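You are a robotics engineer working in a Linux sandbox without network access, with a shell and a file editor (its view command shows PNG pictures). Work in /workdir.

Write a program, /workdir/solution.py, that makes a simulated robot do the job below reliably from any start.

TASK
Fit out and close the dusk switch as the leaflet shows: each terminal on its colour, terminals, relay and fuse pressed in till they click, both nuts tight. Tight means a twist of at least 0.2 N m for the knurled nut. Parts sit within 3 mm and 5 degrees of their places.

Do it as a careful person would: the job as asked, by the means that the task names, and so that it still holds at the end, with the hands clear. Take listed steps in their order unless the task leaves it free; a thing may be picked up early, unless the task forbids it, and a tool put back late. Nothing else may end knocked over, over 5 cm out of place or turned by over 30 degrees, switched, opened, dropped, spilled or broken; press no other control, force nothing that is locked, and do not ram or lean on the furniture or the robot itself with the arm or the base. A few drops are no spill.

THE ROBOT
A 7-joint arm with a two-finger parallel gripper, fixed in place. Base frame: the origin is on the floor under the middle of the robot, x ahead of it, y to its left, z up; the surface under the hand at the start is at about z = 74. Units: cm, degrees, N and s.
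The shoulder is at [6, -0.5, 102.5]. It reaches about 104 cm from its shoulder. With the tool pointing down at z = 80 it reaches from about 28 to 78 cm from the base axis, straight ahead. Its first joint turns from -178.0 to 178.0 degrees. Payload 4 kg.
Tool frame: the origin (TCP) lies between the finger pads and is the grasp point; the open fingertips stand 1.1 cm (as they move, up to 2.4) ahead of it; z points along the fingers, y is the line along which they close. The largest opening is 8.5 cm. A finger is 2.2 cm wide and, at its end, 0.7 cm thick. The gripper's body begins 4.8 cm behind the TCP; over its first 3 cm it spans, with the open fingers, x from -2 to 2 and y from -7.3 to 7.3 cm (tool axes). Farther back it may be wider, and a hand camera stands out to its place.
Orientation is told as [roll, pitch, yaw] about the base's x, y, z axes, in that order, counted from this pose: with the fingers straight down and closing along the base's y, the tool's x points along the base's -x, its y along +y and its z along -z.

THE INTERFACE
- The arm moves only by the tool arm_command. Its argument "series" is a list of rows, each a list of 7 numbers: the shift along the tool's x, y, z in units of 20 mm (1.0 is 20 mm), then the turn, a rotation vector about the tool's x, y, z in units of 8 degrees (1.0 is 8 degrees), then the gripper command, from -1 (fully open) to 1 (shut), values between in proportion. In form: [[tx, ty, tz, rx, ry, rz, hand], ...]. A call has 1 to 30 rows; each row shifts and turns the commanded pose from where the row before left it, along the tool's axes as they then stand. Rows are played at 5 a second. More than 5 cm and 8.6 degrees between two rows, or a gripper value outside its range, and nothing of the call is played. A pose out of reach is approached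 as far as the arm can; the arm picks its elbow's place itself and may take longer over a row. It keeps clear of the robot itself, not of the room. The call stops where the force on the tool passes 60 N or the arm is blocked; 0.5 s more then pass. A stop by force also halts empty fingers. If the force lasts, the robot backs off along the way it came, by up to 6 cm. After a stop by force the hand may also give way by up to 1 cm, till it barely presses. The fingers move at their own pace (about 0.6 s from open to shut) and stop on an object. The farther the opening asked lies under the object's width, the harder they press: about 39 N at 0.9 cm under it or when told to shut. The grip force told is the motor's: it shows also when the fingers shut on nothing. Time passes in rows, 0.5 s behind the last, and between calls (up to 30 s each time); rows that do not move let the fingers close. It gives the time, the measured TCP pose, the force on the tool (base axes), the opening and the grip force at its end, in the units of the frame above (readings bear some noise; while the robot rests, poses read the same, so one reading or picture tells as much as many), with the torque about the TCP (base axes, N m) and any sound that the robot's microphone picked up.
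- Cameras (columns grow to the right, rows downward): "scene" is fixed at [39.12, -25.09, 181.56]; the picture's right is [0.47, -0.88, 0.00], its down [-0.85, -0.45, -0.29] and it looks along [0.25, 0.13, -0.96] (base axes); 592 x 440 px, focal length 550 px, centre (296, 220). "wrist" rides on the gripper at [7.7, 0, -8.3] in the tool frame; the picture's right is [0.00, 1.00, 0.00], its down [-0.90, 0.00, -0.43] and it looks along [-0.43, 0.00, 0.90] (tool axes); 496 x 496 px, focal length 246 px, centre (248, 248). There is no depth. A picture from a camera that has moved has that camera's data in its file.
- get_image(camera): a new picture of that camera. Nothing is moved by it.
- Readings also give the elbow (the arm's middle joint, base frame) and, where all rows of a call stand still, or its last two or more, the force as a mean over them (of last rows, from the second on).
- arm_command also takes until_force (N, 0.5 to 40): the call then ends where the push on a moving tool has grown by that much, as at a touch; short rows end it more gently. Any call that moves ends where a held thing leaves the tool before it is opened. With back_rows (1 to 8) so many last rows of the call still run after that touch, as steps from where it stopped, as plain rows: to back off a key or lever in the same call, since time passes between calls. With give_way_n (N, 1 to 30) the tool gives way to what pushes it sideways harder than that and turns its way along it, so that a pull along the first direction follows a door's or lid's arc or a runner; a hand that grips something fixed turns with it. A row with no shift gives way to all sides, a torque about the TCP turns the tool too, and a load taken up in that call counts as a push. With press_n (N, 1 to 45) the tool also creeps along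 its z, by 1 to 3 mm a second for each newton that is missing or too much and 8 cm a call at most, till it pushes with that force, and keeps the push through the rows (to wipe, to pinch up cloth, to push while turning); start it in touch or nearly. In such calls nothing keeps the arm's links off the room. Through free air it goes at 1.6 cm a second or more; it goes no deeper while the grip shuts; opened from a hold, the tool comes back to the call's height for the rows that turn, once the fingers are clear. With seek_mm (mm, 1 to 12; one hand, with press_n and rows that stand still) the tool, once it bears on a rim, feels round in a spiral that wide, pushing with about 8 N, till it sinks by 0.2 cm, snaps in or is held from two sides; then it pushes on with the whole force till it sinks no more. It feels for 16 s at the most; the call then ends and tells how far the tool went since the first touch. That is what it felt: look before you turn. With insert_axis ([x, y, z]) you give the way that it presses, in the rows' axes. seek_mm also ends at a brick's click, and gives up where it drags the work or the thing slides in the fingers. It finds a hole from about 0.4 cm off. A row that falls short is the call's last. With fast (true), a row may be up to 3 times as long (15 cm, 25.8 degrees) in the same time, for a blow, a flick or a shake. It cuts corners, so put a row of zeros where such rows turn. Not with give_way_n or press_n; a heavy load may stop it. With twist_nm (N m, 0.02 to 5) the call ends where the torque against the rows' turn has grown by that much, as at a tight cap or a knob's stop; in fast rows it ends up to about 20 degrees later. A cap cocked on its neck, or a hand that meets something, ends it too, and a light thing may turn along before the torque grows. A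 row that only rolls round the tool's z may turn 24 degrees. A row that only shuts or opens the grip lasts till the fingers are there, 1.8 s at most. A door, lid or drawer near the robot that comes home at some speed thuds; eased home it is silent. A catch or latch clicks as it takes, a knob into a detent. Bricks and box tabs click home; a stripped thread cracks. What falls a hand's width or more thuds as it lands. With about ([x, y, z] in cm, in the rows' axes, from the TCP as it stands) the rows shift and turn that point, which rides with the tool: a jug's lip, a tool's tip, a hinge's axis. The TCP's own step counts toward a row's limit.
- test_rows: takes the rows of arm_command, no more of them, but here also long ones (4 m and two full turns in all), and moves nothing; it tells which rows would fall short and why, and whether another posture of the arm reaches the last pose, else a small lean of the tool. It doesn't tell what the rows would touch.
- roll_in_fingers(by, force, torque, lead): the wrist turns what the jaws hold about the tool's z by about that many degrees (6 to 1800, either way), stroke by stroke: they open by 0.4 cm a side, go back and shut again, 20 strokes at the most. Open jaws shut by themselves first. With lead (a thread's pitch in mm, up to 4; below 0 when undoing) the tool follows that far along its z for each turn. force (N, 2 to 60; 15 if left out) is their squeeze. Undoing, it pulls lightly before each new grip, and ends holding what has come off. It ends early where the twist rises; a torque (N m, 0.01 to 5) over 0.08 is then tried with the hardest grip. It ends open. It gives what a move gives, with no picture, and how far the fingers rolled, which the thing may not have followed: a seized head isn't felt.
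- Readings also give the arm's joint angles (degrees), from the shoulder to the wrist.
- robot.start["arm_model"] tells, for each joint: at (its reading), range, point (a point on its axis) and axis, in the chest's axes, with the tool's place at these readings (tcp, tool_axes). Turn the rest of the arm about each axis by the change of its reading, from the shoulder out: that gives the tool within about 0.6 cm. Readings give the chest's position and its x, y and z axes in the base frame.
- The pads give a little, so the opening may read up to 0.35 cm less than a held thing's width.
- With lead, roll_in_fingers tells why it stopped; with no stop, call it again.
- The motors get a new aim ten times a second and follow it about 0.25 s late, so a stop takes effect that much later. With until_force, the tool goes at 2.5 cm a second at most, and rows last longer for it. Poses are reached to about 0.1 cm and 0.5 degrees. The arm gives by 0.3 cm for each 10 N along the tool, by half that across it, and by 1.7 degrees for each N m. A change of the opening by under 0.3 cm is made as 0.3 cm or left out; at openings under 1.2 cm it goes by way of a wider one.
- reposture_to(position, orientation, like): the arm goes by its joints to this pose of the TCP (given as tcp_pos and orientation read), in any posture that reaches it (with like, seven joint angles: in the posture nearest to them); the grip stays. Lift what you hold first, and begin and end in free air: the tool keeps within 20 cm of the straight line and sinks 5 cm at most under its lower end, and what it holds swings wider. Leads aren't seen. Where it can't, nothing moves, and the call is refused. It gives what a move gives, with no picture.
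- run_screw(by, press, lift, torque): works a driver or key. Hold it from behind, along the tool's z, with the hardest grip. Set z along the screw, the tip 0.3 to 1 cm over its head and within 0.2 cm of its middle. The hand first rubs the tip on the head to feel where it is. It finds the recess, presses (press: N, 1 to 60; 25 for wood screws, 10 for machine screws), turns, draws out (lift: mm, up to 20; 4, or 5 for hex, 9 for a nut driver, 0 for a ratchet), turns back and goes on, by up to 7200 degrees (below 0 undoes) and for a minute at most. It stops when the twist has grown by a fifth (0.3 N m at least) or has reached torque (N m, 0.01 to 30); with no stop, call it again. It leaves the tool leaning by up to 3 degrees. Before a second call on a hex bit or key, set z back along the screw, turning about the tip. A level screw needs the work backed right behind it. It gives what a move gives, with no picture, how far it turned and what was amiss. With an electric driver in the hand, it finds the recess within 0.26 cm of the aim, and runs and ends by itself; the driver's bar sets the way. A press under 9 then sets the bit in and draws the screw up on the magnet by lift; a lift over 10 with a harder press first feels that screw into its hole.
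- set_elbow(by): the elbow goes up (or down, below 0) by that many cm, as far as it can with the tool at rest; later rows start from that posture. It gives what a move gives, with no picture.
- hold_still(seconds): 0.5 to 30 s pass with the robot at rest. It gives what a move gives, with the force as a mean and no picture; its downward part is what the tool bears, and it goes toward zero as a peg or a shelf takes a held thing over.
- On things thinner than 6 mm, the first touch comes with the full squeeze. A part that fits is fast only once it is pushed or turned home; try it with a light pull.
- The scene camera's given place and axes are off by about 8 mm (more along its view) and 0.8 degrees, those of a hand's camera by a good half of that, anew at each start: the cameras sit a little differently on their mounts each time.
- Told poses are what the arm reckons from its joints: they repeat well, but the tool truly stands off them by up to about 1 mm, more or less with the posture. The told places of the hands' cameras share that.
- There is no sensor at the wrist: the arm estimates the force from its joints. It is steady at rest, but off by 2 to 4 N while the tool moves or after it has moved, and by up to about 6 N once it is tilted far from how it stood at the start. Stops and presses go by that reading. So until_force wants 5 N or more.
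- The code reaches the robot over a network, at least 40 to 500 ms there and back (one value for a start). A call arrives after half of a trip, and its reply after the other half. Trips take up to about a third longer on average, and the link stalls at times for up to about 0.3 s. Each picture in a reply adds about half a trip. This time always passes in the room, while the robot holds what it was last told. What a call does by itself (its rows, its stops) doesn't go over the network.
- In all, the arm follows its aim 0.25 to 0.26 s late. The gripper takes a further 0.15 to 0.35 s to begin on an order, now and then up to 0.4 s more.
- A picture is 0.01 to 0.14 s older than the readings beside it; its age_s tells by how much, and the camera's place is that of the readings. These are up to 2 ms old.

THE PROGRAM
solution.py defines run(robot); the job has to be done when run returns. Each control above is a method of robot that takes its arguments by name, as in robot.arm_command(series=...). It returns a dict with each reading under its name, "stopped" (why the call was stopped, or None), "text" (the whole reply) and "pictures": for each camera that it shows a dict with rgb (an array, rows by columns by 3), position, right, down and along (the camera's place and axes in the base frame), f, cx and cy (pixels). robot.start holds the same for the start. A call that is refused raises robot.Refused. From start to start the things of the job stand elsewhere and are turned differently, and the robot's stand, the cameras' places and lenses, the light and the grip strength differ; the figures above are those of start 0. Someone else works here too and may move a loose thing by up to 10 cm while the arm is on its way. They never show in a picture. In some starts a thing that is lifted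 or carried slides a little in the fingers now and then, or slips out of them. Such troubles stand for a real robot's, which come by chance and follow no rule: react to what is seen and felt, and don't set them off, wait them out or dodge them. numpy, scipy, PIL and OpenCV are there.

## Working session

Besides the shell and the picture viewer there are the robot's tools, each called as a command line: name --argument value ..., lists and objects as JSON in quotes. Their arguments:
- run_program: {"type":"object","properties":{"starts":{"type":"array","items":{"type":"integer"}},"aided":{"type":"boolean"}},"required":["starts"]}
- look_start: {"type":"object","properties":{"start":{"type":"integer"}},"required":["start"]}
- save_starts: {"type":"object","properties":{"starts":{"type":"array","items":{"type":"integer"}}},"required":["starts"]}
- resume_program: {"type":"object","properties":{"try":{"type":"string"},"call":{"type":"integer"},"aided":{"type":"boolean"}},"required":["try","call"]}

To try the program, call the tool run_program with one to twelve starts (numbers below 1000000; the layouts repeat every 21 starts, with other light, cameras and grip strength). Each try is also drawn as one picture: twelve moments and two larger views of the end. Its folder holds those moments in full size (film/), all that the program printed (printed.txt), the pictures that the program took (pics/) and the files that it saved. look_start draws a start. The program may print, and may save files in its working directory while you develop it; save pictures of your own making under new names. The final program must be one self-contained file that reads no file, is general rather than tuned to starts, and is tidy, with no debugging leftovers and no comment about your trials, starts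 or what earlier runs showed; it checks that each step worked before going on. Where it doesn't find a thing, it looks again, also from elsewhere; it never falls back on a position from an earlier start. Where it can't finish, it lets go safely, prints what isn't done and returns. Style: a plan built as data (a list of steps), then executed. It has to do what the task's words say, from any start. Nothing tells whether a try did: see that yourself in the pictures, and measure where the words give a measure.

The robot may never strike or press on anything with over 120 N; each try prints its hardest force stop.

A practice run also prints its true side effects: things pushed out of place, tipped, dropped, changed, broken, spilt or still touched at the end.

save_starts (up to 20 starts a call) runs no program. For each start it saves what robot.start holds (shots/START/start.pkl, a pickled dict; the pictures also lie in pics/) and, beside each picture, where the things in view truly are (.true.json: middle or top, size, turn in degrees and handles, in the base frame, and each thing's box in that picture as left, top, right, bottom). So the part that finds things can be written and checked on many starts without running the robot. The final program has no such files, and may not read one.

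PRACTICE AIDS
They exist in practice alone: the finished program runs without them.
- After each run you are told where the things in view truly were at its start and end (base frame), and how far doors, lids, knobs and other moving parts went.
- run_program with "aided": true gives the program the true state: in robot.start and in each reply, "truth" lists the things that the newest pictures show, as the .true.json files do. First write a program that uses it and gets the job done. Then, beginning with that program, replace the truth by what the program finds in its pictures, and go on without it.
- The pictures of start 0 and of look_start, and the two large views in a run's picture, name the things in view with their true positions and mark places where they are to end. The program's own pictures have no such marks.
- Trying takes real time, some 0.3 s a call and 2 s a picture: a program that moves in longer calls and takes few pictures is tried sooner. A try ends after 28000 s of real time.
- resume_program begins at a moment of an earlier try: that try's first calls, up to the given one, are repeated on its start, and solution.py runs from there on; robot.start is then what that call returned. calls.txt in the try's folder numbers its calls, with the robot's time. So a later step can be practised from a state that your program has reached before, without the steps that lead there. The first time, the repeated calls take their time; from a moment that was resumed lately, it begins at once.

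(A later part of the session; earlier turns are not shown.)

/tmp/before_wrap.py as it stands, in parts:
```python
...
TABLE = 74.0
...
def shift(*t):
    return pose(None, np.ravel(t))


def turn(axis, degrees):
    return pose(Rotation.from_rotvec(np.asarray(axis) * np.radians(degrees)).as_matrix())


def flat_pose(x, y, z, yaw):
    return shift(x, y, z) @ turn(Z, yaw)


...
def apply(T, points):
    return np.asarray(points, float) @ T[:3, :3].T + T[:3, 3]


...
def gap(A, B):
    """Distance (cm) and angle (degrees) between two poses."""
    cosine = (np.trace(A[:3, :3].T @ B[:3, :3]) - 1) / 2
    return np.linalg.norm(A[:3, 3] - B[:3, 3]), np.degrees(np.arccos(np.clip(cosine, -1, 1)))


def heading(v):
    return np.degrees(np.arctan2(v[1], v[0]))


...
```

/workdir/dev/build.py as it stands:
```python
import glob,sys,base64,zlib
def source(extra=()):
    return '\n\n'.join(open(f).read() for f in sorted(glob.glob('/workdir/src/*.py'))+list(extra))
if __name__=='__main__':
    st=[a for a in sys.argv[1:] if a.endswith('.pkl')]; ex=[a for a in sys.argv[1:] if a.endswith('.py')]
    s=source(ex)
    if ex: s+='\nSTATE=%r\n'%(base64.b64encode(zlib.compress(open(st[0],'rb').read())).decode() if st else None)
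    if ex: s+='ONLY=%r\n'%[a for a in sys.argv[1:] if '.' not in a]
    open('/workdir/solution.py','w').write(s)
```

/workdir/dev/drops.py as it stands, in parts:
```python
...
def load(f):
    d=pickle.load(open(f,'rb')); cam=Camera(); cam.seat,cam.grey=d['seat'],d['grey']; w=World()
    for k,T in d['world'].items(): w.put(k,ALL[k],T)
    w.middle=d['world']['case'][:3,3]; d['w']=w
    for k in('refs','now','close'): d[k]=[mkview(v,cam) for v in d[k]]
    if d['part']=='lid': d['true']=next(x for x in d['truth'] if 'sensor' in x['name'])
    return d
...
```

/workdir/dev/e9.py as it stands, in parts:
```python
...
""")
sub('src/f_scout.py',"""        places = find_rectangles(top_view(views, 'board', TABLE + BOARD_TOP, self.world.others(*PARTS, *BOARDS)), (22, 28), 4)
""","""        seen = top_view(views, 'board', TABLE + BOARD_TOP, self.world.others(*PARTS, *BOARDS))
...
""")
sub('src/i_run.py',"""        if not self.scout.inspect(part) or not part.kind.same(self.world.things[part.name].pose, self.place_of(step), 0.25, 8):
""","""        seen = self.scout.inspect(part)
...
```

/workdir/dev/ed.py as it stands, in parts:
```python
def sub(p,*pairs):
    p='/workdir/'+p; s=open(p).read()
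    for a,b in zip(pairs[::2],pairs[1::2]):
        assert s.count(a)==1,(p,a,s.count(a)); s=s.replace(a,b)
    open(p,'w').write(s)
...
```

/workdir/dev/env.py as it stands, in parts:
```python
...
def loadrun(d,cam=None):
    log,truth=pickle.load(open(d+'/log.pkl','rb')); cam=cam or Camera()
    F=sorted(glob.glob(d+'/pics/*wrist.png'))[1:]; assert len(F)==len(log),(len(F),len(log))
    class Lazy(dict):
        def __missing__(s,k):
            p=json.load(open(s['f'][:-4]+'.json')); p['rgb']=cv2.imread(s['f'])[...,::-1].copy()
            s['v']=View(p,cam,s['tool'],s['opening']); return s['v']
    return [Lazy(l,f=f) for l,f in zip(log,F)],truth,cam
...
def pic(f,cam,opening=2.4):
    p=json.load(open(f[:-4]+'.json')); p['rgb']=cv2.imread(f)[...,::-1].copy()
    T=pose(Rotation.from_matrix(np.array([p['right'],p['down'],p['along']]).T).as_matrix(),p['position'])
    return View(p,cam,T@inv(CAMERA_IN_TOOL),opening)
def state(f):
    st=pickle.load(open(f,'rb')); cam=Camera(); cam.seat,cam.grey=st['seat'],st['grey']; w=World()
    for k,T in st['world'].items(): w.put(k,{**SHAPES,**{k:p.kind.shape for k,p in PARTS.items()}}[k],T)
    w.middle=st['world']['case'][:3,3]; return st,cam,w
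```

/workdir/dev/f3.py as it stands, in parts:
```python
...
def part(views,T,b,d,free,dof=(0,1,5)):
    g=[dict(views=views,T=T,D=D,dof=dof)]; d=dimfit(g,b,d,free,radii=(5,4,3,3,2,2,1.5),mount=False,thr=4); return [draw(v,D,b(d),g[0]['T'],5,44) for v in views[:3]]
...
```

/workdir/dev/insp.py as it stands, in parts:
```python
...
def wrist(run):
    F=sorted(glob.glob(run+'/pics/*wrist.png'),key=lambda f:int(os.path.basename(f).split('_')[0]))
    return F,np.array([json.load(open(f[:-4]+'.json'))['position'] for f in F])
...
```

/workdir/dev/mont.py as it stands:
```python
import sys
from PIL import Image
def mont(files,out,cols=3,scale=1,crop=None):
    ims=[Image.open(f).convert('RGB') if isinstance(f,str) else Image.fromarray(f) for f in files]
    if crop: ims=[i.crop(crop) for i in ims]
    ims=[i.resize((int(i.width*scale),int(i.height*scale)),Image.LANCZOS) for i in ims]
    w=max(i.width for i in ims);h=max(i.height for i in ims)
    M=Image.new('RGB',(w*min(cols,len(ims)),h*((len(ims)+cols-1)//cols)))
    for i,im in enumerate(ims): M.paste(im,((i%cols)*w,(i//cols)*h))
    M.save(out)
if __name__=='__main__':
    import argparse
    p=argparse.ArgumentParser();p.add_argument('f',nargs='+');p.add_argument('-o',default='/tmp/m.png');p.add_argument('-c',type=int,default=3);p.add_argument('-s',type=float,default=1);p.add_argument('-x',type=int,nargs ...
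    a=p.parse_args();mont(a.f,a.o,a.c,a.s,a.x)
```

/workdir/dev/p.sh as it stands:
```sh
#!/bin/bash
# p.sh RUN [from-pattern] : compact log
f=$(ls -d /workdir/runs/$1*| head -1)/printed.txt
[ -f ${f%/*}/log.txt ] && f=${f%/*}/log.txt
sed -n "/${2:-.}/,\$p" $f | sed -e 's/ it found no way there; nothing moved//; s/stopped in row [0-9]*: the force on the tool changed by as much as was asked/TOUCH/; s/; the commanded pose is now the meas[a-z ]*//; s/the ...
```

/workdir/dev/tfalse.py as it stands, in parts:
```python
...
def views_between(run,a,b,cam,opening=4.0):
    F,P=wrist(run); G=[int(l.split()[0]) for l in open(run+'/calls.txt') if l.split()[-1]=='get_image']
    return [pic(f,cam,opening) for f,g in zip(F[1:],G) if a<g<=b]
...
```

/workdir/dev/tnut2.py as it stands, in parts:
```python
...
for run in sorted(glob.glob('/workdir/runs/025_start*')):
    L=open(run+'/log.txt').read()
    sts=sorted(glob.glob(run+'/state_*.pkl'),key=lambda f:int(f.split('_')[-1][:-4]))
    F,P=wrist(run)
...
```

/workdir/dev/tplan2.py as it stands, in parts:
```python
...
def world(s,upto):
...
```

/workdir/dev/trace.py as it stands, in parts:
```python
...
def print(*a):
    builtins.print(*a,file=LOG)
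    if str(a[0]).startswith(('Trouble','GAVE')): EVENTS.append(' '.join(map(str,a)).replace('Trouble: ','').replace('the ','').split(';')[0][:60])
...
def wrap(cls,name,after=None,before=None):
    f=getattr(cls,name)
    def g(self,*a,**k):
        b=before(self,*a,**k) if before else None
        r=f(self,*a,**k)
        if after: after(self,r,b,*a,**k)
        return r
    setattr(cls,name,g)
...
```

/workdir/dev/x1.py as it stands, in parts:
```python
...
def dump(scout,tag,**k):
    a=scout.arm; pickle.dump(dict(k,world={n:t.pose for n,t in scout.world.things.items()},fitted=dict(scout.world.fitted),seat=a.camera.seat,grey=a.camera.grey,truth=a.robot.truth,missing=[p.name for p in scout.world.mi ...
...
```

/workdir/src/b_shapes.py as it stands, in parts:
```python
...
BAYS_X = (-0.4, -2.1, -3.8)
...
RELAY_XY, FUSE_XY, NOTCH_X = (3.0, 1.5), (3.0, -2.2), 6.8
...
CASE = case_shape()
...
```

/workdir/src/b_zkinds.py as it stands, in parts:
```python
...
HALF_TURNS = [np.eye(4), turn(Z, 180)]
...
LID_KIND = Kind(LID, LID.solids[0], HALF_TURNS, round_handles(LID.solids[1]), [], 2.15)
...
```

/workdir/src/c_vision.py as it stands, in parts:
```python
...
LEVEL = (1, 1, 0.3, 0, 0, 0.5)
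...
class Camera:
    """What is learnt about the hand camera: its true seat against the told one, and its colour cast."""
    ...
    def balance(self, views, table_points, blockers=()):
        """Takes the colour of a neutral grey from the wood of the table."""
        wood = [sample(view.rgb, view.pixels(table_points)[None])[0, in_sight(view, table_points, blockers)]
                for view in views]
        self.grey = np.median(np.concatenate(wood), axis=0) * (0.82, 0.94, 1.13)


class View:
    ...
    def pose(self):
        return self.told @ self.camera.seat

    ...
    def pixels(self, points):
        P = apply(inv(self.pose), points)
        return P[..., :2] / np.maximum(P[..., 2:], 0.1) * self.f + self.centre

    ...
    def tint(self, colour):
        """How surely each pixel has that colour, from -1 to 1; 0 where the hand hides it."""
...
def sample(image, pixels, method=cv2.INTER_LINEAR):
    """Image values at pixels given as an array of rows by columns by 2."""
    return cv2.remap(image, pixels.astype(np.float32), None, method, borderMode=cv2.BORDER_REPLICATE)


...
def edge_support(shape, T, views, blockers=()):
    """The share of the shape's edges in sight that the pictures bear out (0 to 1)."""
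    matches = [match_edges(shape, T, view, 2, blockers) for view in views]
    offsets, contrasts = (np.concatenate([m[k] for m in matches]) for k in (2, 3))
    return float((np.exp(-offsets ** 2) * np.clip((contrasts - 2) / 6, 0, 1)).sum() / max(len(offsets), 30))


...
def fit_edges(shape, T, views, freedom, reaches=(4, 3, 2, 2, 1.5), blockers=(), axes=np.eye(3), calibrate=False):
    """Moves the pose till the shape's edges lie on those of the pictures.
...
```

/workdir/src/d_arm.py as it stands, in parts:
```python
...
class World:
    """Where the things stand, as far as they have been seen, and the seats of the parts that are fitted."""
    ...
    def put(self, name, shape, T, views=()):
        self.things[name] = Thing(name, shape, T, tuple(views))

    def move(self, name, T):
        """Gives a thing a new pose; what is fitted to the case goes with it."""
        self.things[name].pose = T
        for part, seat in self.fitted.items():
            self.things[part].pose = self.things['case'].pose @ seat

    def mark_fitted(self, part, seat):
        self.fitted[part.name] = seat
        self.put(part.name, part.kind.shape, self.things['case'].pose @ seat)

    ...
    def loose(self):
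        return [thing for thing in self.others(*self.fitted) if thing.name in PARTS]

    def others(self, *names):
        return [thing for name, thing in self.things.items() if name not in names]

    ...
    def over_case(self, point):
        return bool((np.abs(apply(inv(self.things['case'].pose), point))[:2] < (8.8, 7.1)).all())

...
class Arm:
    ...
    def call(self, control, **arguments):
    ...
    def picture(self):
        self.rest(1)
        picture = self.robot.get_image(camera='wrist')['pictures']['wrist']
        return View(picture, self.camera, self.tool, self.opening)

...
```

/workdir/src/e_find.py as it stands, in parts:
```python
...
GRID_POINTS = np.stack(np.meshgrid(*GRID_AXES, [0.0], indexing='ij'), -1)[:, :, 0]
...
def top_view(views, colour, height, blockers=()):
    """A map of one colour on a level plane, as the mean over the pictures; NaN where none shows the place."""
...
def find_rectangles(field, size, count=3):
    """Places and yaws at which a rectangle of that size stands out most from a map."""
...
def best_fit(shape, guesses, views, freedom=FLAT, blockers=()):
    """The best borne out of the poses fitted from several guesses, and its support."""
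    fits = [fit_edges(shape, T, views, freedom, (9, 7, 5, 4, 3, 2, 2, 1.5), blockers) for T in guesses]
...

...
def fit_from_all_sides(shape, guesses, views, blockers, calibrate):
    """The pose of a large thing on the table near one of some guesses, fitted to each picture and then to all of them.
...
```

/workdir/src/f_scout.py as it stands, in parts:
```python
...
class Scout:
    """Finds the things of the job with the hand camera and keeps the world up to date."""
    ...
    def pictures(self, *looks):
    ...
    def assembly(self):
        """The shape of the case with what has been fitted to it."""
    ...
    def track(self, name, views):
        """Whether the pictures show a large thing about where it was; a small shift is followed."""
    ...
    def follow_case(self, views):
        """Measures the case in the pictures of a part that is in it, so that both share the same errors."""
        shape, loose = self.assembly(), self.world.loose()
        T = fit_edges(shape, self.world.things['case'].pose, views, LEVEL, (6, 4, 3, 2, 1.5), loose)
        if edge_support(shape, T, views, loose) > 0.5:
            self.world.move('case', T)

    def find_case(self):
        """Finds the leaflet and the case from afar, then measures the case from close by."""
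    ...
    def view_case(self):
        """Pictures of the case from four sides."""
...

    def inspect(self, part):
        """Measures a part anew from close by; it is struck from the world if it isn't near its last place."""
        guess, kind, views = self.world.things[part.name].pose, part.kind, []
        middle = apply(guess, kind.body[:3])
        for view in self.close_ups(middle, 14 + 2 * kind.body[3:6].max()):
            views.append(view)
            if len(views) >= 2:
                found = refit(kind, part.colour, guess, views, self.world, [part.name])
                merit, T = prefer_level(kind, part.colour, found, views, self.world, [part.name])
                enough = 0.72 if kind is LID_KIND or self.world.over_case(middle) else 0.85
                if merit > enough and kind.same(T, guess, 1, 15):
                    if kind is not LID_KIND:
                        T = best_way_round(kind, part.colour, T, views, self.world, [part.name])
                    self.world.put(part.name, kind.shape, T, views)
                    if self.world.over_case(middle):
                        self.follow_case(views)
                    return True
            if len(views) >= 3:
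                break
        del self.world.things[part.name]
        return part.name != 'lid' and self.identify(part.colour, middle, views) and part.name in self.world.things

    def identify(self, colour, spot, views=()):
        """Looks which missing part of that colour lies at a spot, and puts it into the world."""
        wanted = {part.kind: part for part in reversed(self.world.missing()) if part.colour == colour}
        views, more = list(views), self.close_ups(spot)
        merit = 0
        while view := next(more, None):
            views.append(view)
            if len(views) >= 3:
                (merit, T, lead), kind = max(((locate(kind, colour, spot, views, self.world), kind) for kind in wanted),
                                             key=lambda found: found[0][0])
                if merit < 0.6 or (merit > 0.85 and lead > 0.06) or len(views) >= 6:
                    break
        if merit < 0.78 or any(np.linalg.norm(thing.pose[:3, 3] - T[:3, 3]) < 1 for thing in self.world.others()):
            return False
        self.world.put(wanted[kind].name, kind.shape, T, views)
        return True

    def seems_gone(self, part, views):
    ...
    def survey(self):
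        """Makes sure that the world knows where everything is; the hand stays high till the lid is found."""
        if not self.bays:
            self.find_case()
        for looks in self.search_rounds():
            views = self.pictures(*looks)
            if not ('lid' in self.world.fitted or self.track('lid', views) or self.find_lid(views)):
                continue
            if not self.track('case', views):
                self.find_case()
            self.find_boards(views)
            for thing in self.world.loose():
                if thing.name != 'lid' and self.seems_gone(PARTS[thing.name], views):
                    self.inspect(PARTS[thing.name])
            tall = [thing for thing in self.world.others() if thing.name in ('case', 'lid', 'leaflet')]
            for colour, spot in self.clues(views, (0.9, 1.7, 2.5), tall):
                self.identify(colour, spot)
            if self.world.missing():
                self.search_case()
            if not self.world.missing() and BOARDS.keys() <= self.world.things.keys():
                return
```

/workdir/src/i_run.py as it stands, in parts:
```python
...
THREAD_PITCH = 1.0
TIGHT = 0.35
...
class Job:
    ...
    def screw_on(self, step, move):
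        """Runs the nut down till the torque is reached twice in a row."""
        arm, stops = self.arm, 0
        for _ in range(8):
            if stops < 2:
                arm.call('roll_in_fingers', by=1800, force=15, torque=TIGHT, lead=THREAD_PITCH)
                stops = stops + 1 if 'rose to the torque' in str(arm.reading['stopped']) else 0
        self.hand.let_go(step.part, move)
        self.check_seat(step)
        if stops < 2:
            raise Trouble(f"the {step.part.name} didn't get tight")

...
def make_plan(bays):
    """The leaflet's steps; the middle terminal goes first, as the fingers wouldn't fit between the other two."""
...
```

```bash
cd /workdir/dev; ls ../runs/031_start20/pics | sort -n | grep png | head -14 | tr '\n' ' '; cat > t20.py <<'EOF'
from env import *
D='../runs/031_start20/pics/'
F=sorted(glob.glob(D+'*wrist.png'),key=lambda f:int(os.path.basename(f).split('_')[0]))
cam=Camera(); v=[pic(f,cam,8.5) for f in F[1:7]]
cam.balance(v[:1],GRID_POINTS[20:130:3, ::3].reshape(-1, 3) + TABLE * Z)
T=fit_from_all_sides(CASE,[flat_pose(57.2,-14,TABLE,-116)],v[2:],[],True); print(T[:3,3],heading(T[:3,0]),cam.seat[:3,3])
w=World(); w.put('case',CASE,T); w.middle=T[:3,3]
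bare=T[:3, 3] + np.array(list(itertools.product((-16, -14, -12, 12, 14, 16), range(-7, 8), [0]))); cam.balance(v[2:],bare,w.others())
plan=make_plan(dict(zip(('yellow','black','red'),BAYS_X)))
nuts=[apply(T,s.seat[:3,3]) for s in plan[-2:]]; print(nuts)
for s in plan[:-1]: w.mark_fitted(s.part,s.seat)
class A: pass
arm=A(); arm.world=w; arm.camera=cam; sc=Scout(arm)
pickle.dump((cam.seat,cam.grey,T),open('/tmp/s20.pkl','wb'))
def show(tag,T,s): print(tag,T[:3,3],'%.1f'%heading(T[:3,0]),'support %.2f'%s)
true=flat_pose(58,-15.2,TABLE,-109)
for ids in ([1203,1206,1209,1212],[1217,1220,1223,1226],[1229,1232]):
    vs=[pic(D+'%d_wrist.png'%i,cam,4) for i in ids]; sh=sc.assembly()
    T1=fit_edges(sh,T,vs,LEVEL,(6,4,3,2,1.5)); show('follow',T1,edge_support(sh,T1,vs))
    s,T2=best_fit(CASE,[T],vs,blockers=w.others('case')); show('track',T2,s)
    s,T2=best_fit(sh,[T],vs); show('track assembly',T2,s)
    s,T2=best_fit(sh,[true],vs); show('assembly from truth',T2,s); print()
EOF
python3 t20.py
```

```text
000_scene.png 000_wrist.png 006_wrist.png 009_wrist.png 013_wrist.png 017_wrist.png 021_wrist.png 025_wrist.png 029_wrist.png 033_wrist.png 037_wrist.png 041_wrist.png 044_wrist.png 048_wrist.png [ 57.12 -14.05  74.02] -115.81235814082062 [ 0.24 -0.03  0.16]
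[array([ 62.16, -16.49,  81.77]), array([ 52.08, -11.62,  81.77])]
follow [ 57.25 -14.24  74.06] -117.1 support 0.22
track [ 57.66 -14.38  74.02] -115.8 support 0.30
track assembly [ 57.42 -14.4   74.02] -117.5 support 0.24
assembly from truth [ 57.97 -15.29  74.  ] -108.8 support 0.56

follow [ 57.15 -14.22  73.82] -119.7 support 0.34
track [ 56.3  -14.76  74.02] -108.8 support 0.52
track assembly [ 57.89 -15.3   74.02] -108.9 support 0.75
assembly from truth [ 57.89 -15.3   74.  ] -109.0 support 0.75

follow [ 57.24 -14.1   74.1 ] -117.1 support 0.21
track [ 57.45 -14.46  74.02] -115.4 support 0.21
track assembly [ 57.46 -14.57  74.02] -116.1 support 0.24
assembly from truth [ 57.95 -15.34  74.  ] -108.7 support 0.61
```

```bash
cd /workdir/dev; cat > ttrack.py <<'EOF'
from env import *
import re
rng=np.random.default_rng(int(sys.argv[1])); OUT=[]
class A: pass
for d in sorted(glob.glob('../runs/02[89]_start*'))[int(sys.argv[1])::2]:
    F=sorted(glob.glob(d+'/pics/*wrist.png'),key=lambda f:int(os.path.basename(f).split('_')[0]))[1:]
    if not os.path.exists(d+'/calls.txt'): continue
    N=[int(l.split()[0]) for l in open(d+'/calls.txt') if 'get_image' in l]
    if len(N)!=len(F): print('skip',d,len(N),len(F)); continue
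    SS=sorted((int(f.split('_')[-1][:-4]),f) for f in glob.glob(d+'/state_*.pkl'))
    for l in open(d+'/log.txt'):
        m=re.match(r'#(\d+) round: case support',l); m2=re.match(r'#(\d+) inspect (.*) m[\d.]+/(\d).*incase',l)
        if not (m or m2): continue
        n=int((m or m2)[1]); prev=[f for k,f in SS if k<=n]; nxt=[f for k,f in SS if k>=n]
        if not prev or not nxt: continue
        st,cam,w=state(prev[-1]); w.fitted=dict(st['fitted']); T=w.things['case'].pose
        if np.greater(gap(T,state(nxt[0])[0]['world']['case']),(.3,2)).any(): continue
        arm=A(); arm.world=w; sc=Scout(arm); sh=sc.assembly()
        k=np.searchsorted(N,n,'right'); vs=[pic(f,cam,4) for f in F[k-(4 if m else min(int(m2[3]),3)):k]]
        if m2:
            s2=state(nxt[0])[0]['world']; 
            if m2[2]=='lid' or 'true' in l: w.things[m2[2]].pose=s2[m2[2]]
        for j in range(4):
            G=T if j==0 else shift(apply(turn(Z,rng.uniform(0,360)),X*rng.uniform(.6,2.5)))@T@turn(Z,rng.uniform(-9,9))
            w.move('case',G)
            if m:
                r=[best_fit(CASE,[G],vs,blockers=w.others('case')),best_fit(sh,[G],vs,blockers=w.others('case',*w.fitted))]
            else:
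                T1=fit_edges(sh,G,vs,LEVEL,(6,4,3,2,1.5),w.loose()); r=[(edge_support(sh,T1,vs,w.loose()),T1)]
            OUT.append((d[8:],n,bool(m),len(w.fitted),j,[(s,gap(U,G),gap(U,T)) for s,U in r]))
pickle.dump(OUT,open(f'/tmp/track{sys.argv[1]}.pkl','wb'))
EOF
(timeout 550 python3 ttrack.py 0 & timeout 550 python3 ttrack.py 1; wait); cat > t_.py <<'EOF'
import pickle,numpy as np
np.set_printoptions(precision=2,suppress=True,linewidth=200)
D=sum((pickle.load(open(f'/tmp/track{k}.pkl','rb')) for k in (0,1)),[])
for far,k,name in ((True,0,'track bare'),(True,1,'track assembly'),(False,0,'follow')):
  for lid in (False,True):
    R=[(d[5][k],d[4]) for d in D if d[2]==far and (d[3]>=8)==lid]
    good=[r[0] for r,j in R if j==0]; bad=[r[0] for r,j in R if (r[2][0]>.5 or r[2][1]>2.5) and (not far or (r[1][0]<1 and r[1][1]<4))]
    if good: print(name,'lid' if lid else 'open',len(good),'right',np.percentile(good,[0,2,10,50,100]),len(bad),'wrong',np.percentile(bad,[50,90,98,100]) if bad else '')
EOF
python3 t_.py
```

```text
track bare open 59 right [0.33 0.38 0.48 0.75 0.88] 45 wrong [0.35 0.57 0.61 0.63]
track bare lid 15 right [0.59 0.62 0.7  0.75 0.9 ] 10 wrong [0.48 0.57 0.67 0.69]
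track assembly open 59 right [0.24 0.29 0.41 0.72 0.88] 60 wrong [0.39 0.56 0.58 0.58]
track assembly lid 15 right [0.6  0.6  0.62 0.66 0.79] 8 wrong [0.44 0.53 0.53 0.53]
follow open 96 right [0.52 0.54 0.66 0.73 0.86] 283 wrong [0.24 0.3  0.42 0.46]
follow lid 74 right [0.56 0.59 0.63 0.69 0.78] 218 wrong [0.23 0.36 0.41 0.43]
```

```bash
cd /workdir/dev; cat > e10.py <<'EOF'
from ed import *
sub('src/f_scout.py',
'''        """Measures the case in the pictures of a part that is in it, so that both share the same errors."""
''','''        """Measures the case in pictures from close by, and searches for it anew if they don't bear it out."""
''',
"""        if edge_support(shape, T, views, loose) > 0.5:
            self.world.move('case', T)
""","""        if edge_support(shape, T, views, loose) > 0.48:
            self.world.move('case', T)
        else:
            self.find_case()
""",
'''    def inspect(self, part):
        """Measures a part anew from close by; it is struck from the world if it isn't near its last place."""
''','''    def inspect(self, part):
        """Whether a part is still there; if it lies in the case, both are measured in the same pictures."""
        self.measure(part)
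        thing = self.world.things.get(part.name)
        if thing and self.world.over_case(apply(thing.pose, part.kind.body[:3])):
            self.follow_case(thing.views)
        return bool(thing)

    def measure(self, part):
        """Measures a part anew from close by; it is struck from the world if it isn't near its last place."""
''',
"""                    if self.world.over_case(middle):
                        self.follow_case(views)
                    return True
""","""                    return
""",
"""        return part.name != 'lid' and self.identify(part.colour, middle, views) and part.name in self.world.things
""","""        if kind is not LID_KIND:
            self.identify(part.colour, middle, views)
""",
"""        if merit < 0.78 or any(np.linalg.norm(thing.pose[:3, 3] - T[:3, 3]) < 1 for thing in self.world.others()):
            return False
        self.world.put(wanted[kind].name, kind.shape, T, views)
        return True
""","""        if merit >= 0.78 and all(np.linalg.norm(thing.pose[:3, 3] - T[:3, 3]) >= 1 for thing in self.world.others()):
            self.world.put(wanted[kind].name, kind.shape, T, views)
""",
"""            if not self.track('case', views):
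                self.find_case()
""","""            self.follow_case(self.view_case())
""")
sub('src/i_run.py',
"""            if stops < 2:
                arm.call('roll_in_fingers', by=1800, force=15, torque=TIGHT, lead=THREAD_PITCH)
                stops = stops + 1 if 'rose to the torque' in str(arm.reading['stopped']) else 0
""","""            arm.call('roll_in_fingers', by=1800, force=15, torque=TIGHT, lead=THREAD_PITCH)
            stops = stops + 1 if 'rose to the torque' in str(arm.reading['stopped']) else 0
            if stops == 2 or arm.opening < move.width / 2:
                break
""",'''"""Runs the nut down till the torque is reached twice in a row."""''','''"""Runs the nut down till the torque is reached twice in a row, or the nut has left the fingers."""''')
EOF
python3 e10.py; cd ..; grep -n "identify(" src/*.py
cat >> dev/trace.py <<'EOF'
def before_follow(self,views):
    sh,lo=self.assembly(),self.world.loose(); T0=self.world.things['case'].pose; T=fit_edges(sh,T0,views,LEVEL,(6,4,3,2,1.5),lo)
    s=edge_support(sh,T,views,lo); print(f'#{self.arm.robot.n} follow {s:.2f}/{len(views)}',np.round(gap(T,T0),2))
    if s<=.48: EVENTS.append('refind case %.2f'%s)
wrap(Scout,'follow_case',None,before_follow)
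EOF
cd dev; cat > t_.py <<'EOF'
from env import *
seat,grey,T=pickle.load(open('/tmp/s20.pkl','rb'))
st=pickle.load(open(sorted(glob.glob('../runs/028_start60/state_*.pkl'))[0],'rb'))
print(glob.glob('../shots/20/*'))
EOF
python3 t_.py
```

```text
src/f_scout.py:176:            self.identify(part.colour, middle, views)
src/f_scout.py:178:    def identify(self, colour, spot, views=()):
src/f_scout.py:230:                self.identify(colour, spot, views)
src/f_scout.py:247:                self.identify(colour, spot)
src/i_run.py:49:                self.scout.identify(part.colour, self.hand.shove(part, *self.planner.stroke(part)))
[]
```

save_starts --starts '[20]'

```text
shots/20: start.pkl, pics/000_scene.true.json, pics/000_wrist.true.json
```

```bash
cd /workdir/dev; cat > t_.py <<'EOF'
from env import *
seat,grey,T=pickle.load(open('/tmp/s20.pkl','rb'))
s=pickle.load(open('../shots/20/start.pkl','rb'))
bays=dict(zip(('yellow','black','red'),BAYS_X)); plan=make_plan(bays)
world={'case':T,'electrics board':flat_pose(64,11.7,TABLE,-86),'closing board':flat_pose(62.9,-42,TABLE,-85)}
world.update({p.part.name:T@p.seat for p in plan})
pickle.dump(dict(n=1138,world=world,seat=seat,grey=grey,asked=3.85,load=None,fitted={p.part.name:p.seat for p in plan[:-1]},bays=bays,start={k:v for k,v in s.items() if k not in('pictures','truth','text')}),open('/tmp/state20.pkl','wb'))
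EOF
python3 t_.py; cd ..; python3 dev/build.py dev/trace.py dev/x1.py /tmp/state20.pkl
```

```text
(no output)
```

resume_program --try "031_start20" --call 1138 --aided true

```text
start 20: the program ran to its end; ended at 2575 s after 85 calls; force stops 0; side effects: none; picture: runs/035_start20/film.png
truly, at the start (base frame, cm): dusk switch case middle [57.2, -14.0, 78.0], turned -116.0 degrees; slide-in grommet middle [62.3, -35.3, 75.9], turned -45.0 degrees; slide-in grommet middle [49.5, -45.4, 75.9], turned -37.0 degrees; sensor lid middle [74.8, -46.3, 77.6], turned 175.0 degrees; rail terminal middle [74.7, 17.7, 75.5], turned 82.0 degrees; rail terminal middle [61.5, 22.3, 75.5], turned 86.0 degrees; rail terminal middle [61.6, 17.6, 75.5], turned -76.0 degrees; plug-in relay middle [53.1, 2.7, 76.0], turned 75.0 degrees; plug-in fuse middle [57.9, 0.9, 75.3], turned -165.0 degrees; knurled nut middle [51.1, -39.8, 75.6], turned -161.0 degrees; knurled nut middle [60.6, -50.5, 75.6], turned -138.0 degrees; electrics board middle [64.0, 11.7, 75.0], turned -86.0 degrees
truly, at the end (base frame, cm): dusk switch case middle [58.0, -15.2, 78.0], turned -109.0 degrees; slide-in grommet middle [55.8, -21.7, 77.0], turned 71.0 degrees; sensor lid middle [58.0, -15.3, 80.7], turned -109.0 degrees; knurled nut middle [52.7, -13.5, 81.5], turned -156.0 degrees; knurled nut middle [63.3, -17.0, 81.5], turned 57.0 degrees; closing board middle [62.9, -42.0, 74.4], turned -85.0 degrees
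fitted 10 calls 1223 clock 2574.7 cpu 15 MB 183
refind case 0.21
```

```bash
cd /workdir; W=170 dev/p.sh 034_start20; rm -f log.txt; python3 dev/build.py
```

```text
ls: cannot access '/workdir/runs/034_start20*': No such file or directory
sed: can't read /printed.txt: No such file or directory
```

```bash
cd /workdir; W=170 dev/p.sh 035_start20; P=runs; python3 dev/mont.py $P/031_start{82,84,85,86,87,88,89,90,91,92,96}/film.png -x 0 600 1280 1000 -c 2 -s 0.62 -o /tmp/m.png
```

```text
#1165 identify yellow [52.08 -11.62 81.77] second nut lean0 true[0.08 0.04 0.03] tilt0
#1165 follow 0.21/4 [0.27 0.94]
#1185 inspect second nut m0.93/4 d[0.55 -1.93 -0.04] lean0.0 incase[0.02 -5.62 7.74] yaw106.9 true[0.08 0.04 0.03] tilt0
 #1197 roll {'by': 1800, 'force': 15, 'torque': 0.35, 'lead': 1.0} [52.64 -13.5 83.49] F [0. 0. 0.] w 3.84 fingers rolled: 2.0 / strokes: 2 / stopped: the twist at the wr
 #1198 roll {'by': 1800, 'force': 15, 'torque': 0.35, 'lead': 1.0} [52.66 -13.5 83.28] F [-0. 1. 1.] w 3.81 fingers rolled: 323.0 / strokes: 4 / stopped: the twist at the
 #1199 arm_ [52.66 -13.5 83.28] F [-0. 1. 1.] w 3.81 
 #1200 arm_ [52.65 -13.53 88.86] F [-1. -1. -1.] w 3.81 
#1206 follow 0.67/2 [0.06 0.07]
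#1206 inspect second nut m0.93/2 d[0.02 -0.03 0.2] lean0.0 incase[-0.01 -5.63 7.78] yaw-49.4 true[0.05 0.04 0.04] tilt0
== second nut #1206 clock 2531 cpu 15
```

View /tmp/m.png

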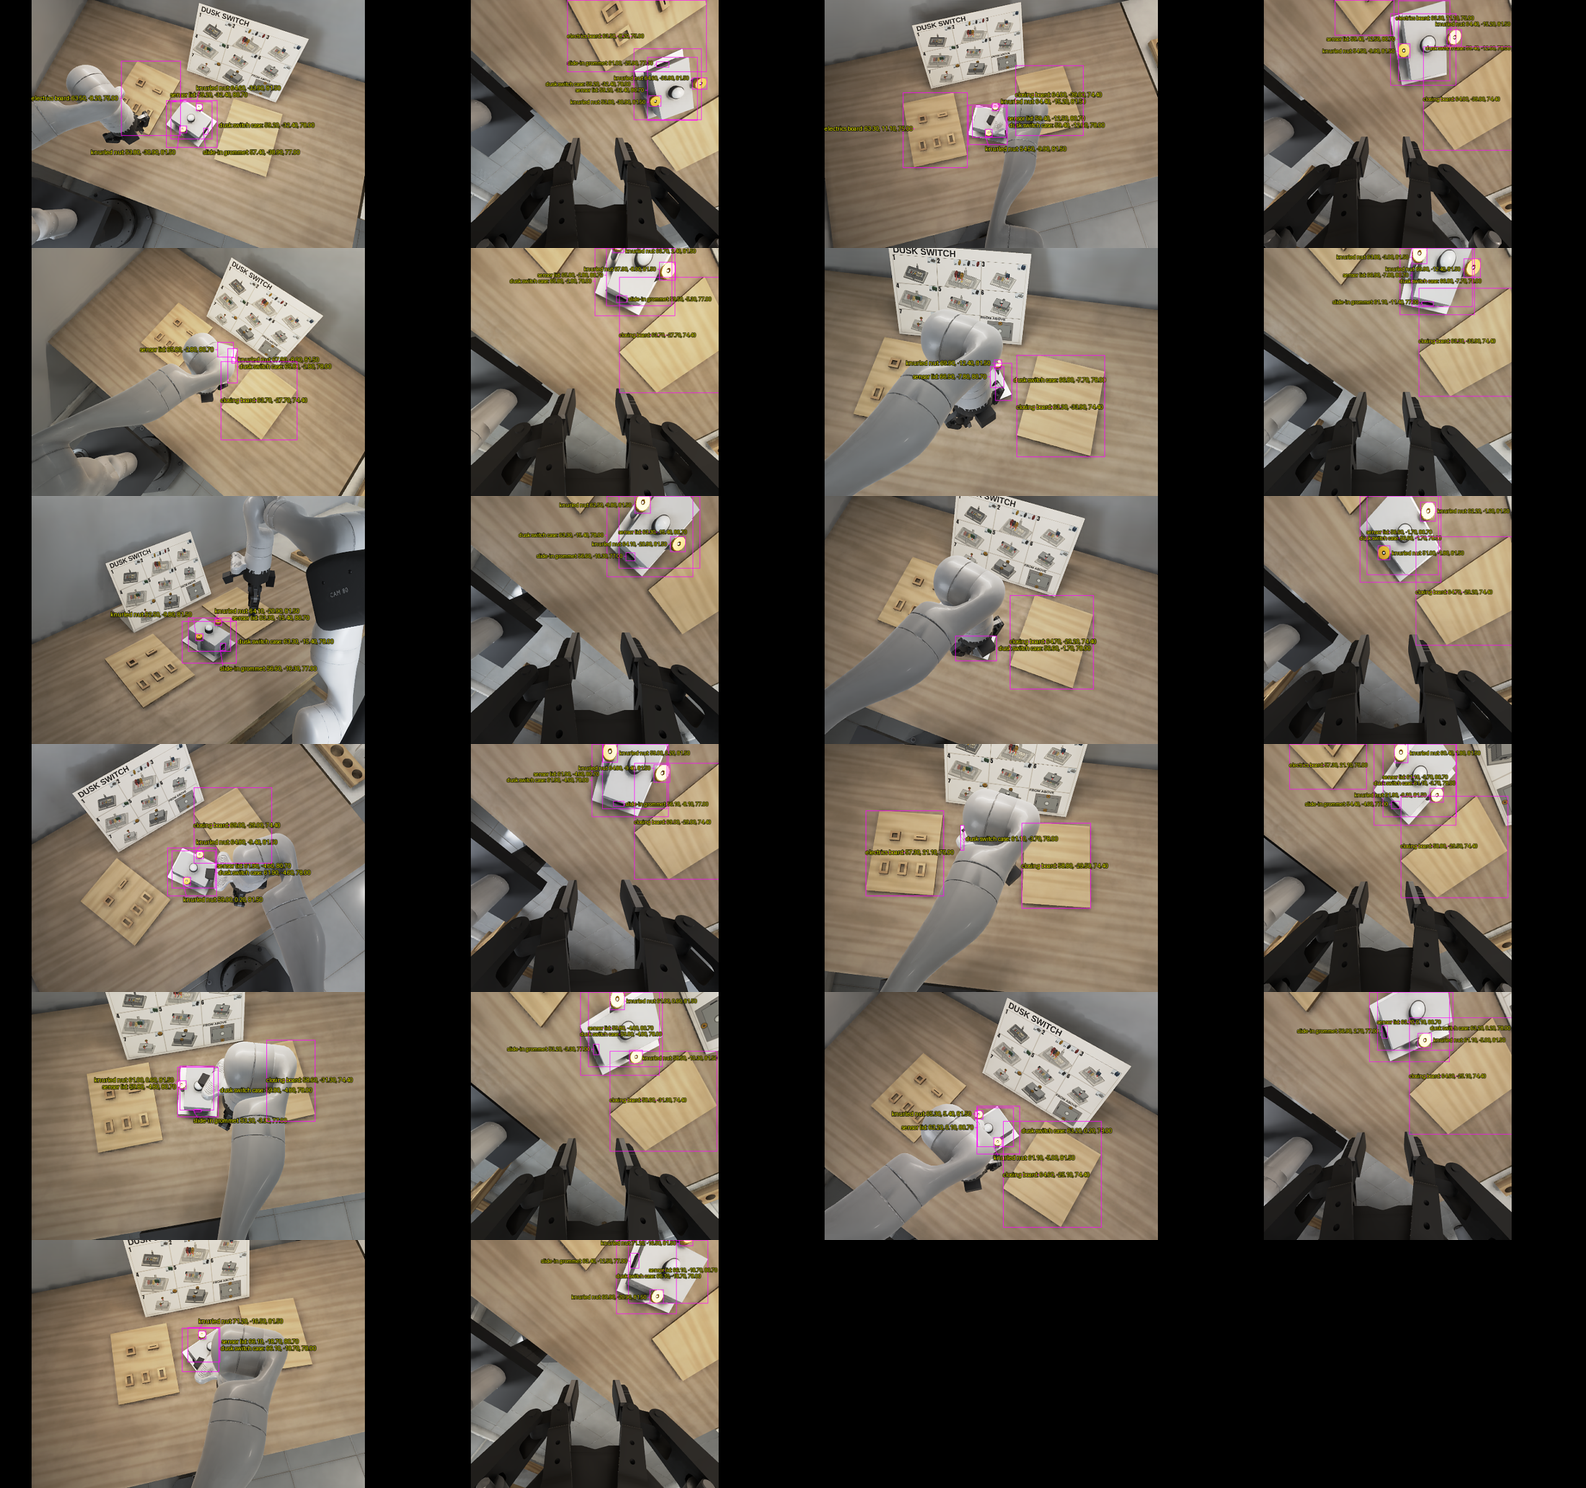

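```bash
cd /workdir/dev; cat > inside.py <<'EOF'
"""inside.py RUNPREFIX : last steep picture of the open case of each try, turned into the case's frame"""
from env import *
ims=[]
for d in sorted(glob.glob(f'../runs/{sys.argv[1]}_start*'),key=lambda d:int(d.split('start')[1])):
    F=sorted(glob.glob(d+'/pics/*wrist.png'),key=lambda f:int(os.path.basename(f).split('_')[0]))[1:]
    J=[json.load(open(f[:-4]+'.json')) for f in F]; p0=np.array(J[4]['position'])
    cam=Camera(); v=[pic(f,cam,8.5) for f in F[:6]]; cam.balance(v[:1],GRID_POINTS[20:130:3, ::3].reshape(-1, 3) + TABLE * Z)
    gs=[flat_pose(x,y,TABLE,a+q) for x,y,a in find_rectangles(top_view(v[:1],'pale',TABLE+1.5),(17,13.6)) for q in (0,90,180,270)]
    T=best_fit(CASE,gs,v[:1])[1]; T=fit_from_all_sides(CASE,[T@h for h in HALF_TURNS],v[2:],[],True)
    out=[]
    for j0 in (4,3):
        p0=np.array(J[j0]['position']); best=None
        for f,j in zip(F,J):
            if np.linalg.norm(p0-j['position'])<1.5:
                w=pic(f,cam,4)
                if w.tint('blue')[tuple(np.round(w.pixels(apply(T,(*RELAY_XY,5.4)))).astype(int)[::-1]+3)]>0 or (sample(w.tint('blue'),w.pixels(apply(T,np.array([(3+a,1.5+b,5.5) for a in (-.9,.9) for b in (-.7,.7)])))[None])>0).sum()>1: best=w
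        if best is None: out.append(np.zeros((220,330,3),'u1')); continue
        u,vv=np.meshgrid(np.linspace(-9,9,330),np.linspace(6,-6,220)); im=np.clip(sample(best.rgb,best.pixels(apply(T,np.dstack([u,vv,0*u+3]))),cv2.INTER_CUBIC),0,255).astype('u1'); out.append(im)
    im=np.hstack(out); cv2.putText(im,d.split('_')[-1],(2,14),0,.55,(255,0,255),2); ims.append(im)
mont(ims,'/tmp/m.png',2)
EOF
python3 inside.py 031
```

```text
(no output)
```

View /tmp/m.png

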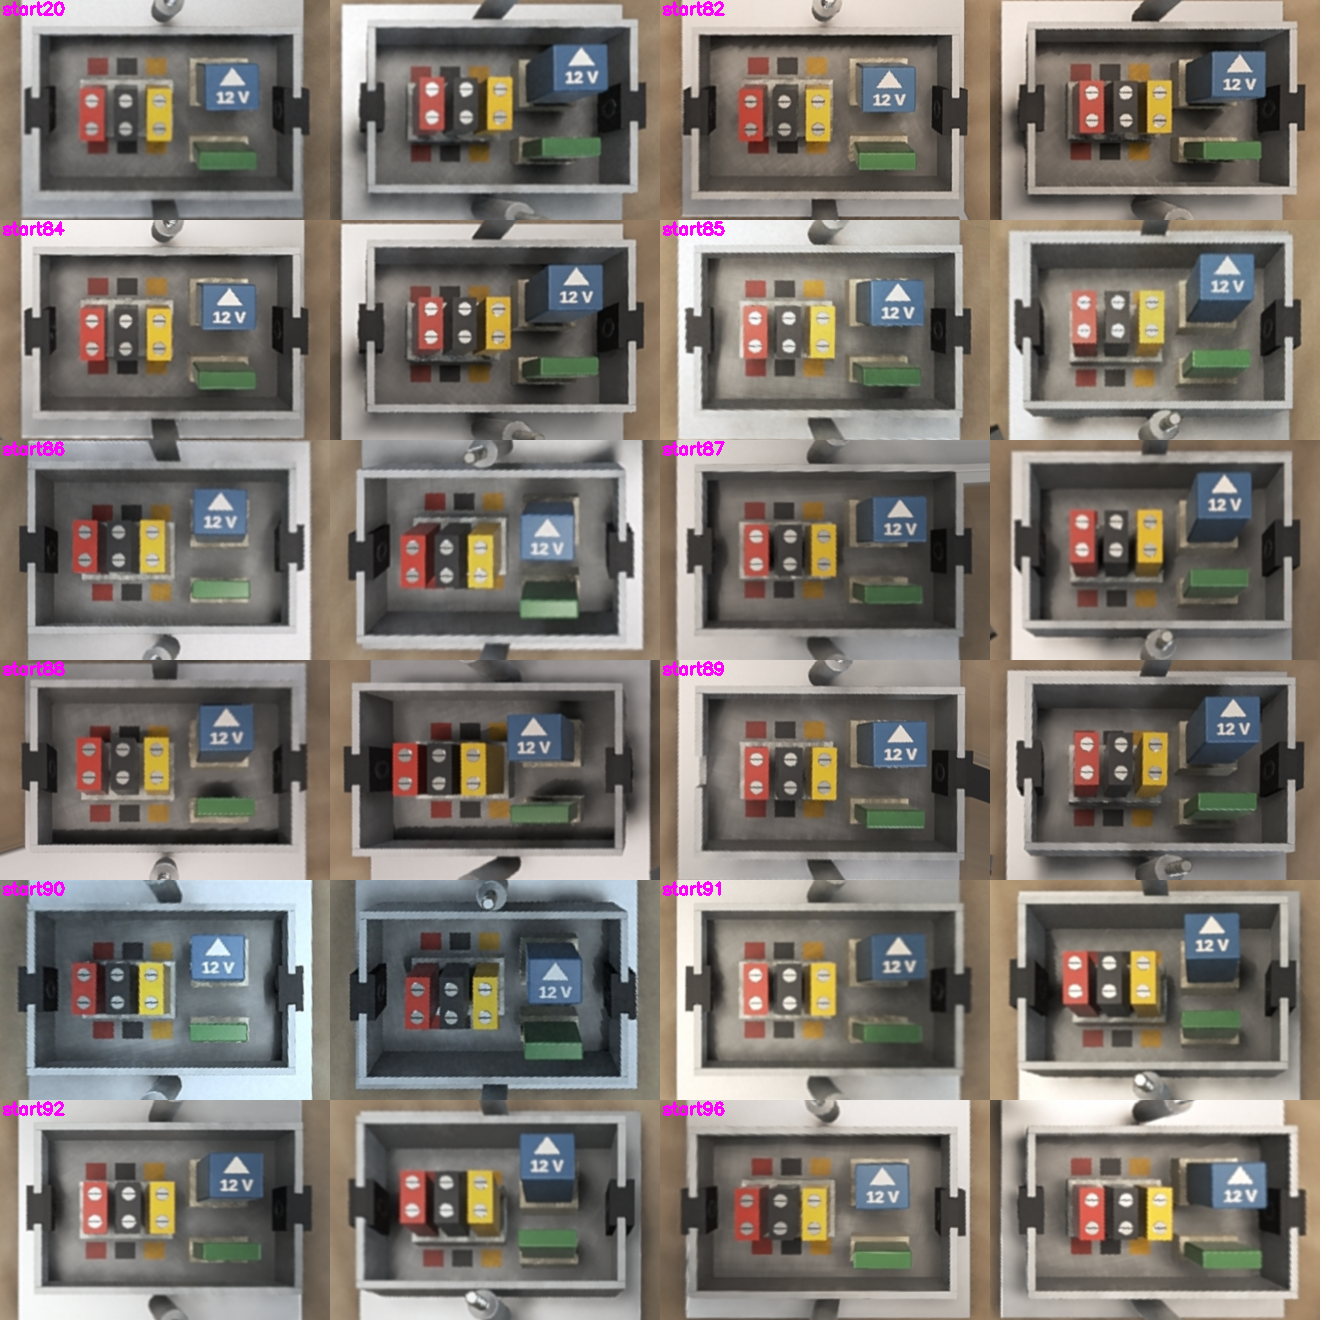

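```bash
cd /workdir; cat dev/xdrop.py; python3 dev/build.py dev/trace.py dev/x1.py dev/xdrop.py; du -sh runs; df -h /workdir | tail -1
```

```text
DROPS=True; ATTEMPTS=9; MOST_BUMPS=6
def arm_drops(job):
    a=job.arm; sp=a.robot; rng=np.random.default_rng(int(abs(sp.start['tcp_pos'][0])*1000)+1); seen=set()
    miss=World.missing; World.missing=lambda self:[p for p in miss(self) if p.name not in PARTS_GONE]
    fetch=Planner.fetch; dragged=set()
    def f(self,part,T):
        if part.name not in dragged and part.name=='fuse' and self.world.over_case(T[:3,3]): dragged.add(part.name); return None
        return fetch(self,part,T)
    Planner.fetch=f
    def before(self,part,move,host):
        if move.final and part.name not in seen:
            seen.add(part.name)
            if rng.random()<{'lid':.8,'fuse':.8,'first nut':.6,'second nut':.6,'black terminal':.6}.get(part.name,.2):
                self.carry(move,part.kind.entry+0.4)
                a.line(shift(*rng.normal(size=2)*(1.2 if part.name=='fuse' else 2.0),1)@a.tool); a.grip(a.opening+1.5); a.rest(5); a.load=None; a.rise(6)
                print('DROP',part.name); raise Trouble('DROP '+part.name)
                refs=job.world.things['case'].views; now=[]
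                for r in refs: a.travel(r.tool); now.append(a.picture())
                word=part.name.split()[-1]; known=[t.pose[:3,3] for t in job.world.others() if t.name in PARTS and t.name.endswith(word)]
                c=[x for x in sp.truth or [] if word in x['name'] and all(np.linalg.norm(k-x['centre'])>.7 for k in known)]
                x=min(c,key=lambda x:np.linalg.norm(job.world.middle-x['centre']),default=None); close=[]
                if x:
                    print(f"DROP {part.name} incase",apply(inv(job.world.things['case'].pose),x['centre']),'tilt',x['tilt'])
                    close=list(itertools.islice(job.scout.close_ups(np.array(x['centre']),17 if word!='lid' else 28),4))
                else: print('DROP',part.name,'unseen')
                dump(job.scout,'drop',part=part.name,refs=[vd(v) for v in refs],now=[vd(v) for v in now],close=[vd(v) for v in close],true=x,start={k:v for k,v in job.first.items() if k not in('pictures','truth','text')})
                raise Trouble('DROP '+part.name)
    wrap(Hand,'insert',None,before)
21G	runs
/dev/vda        252G   22G   60G  27% /
```

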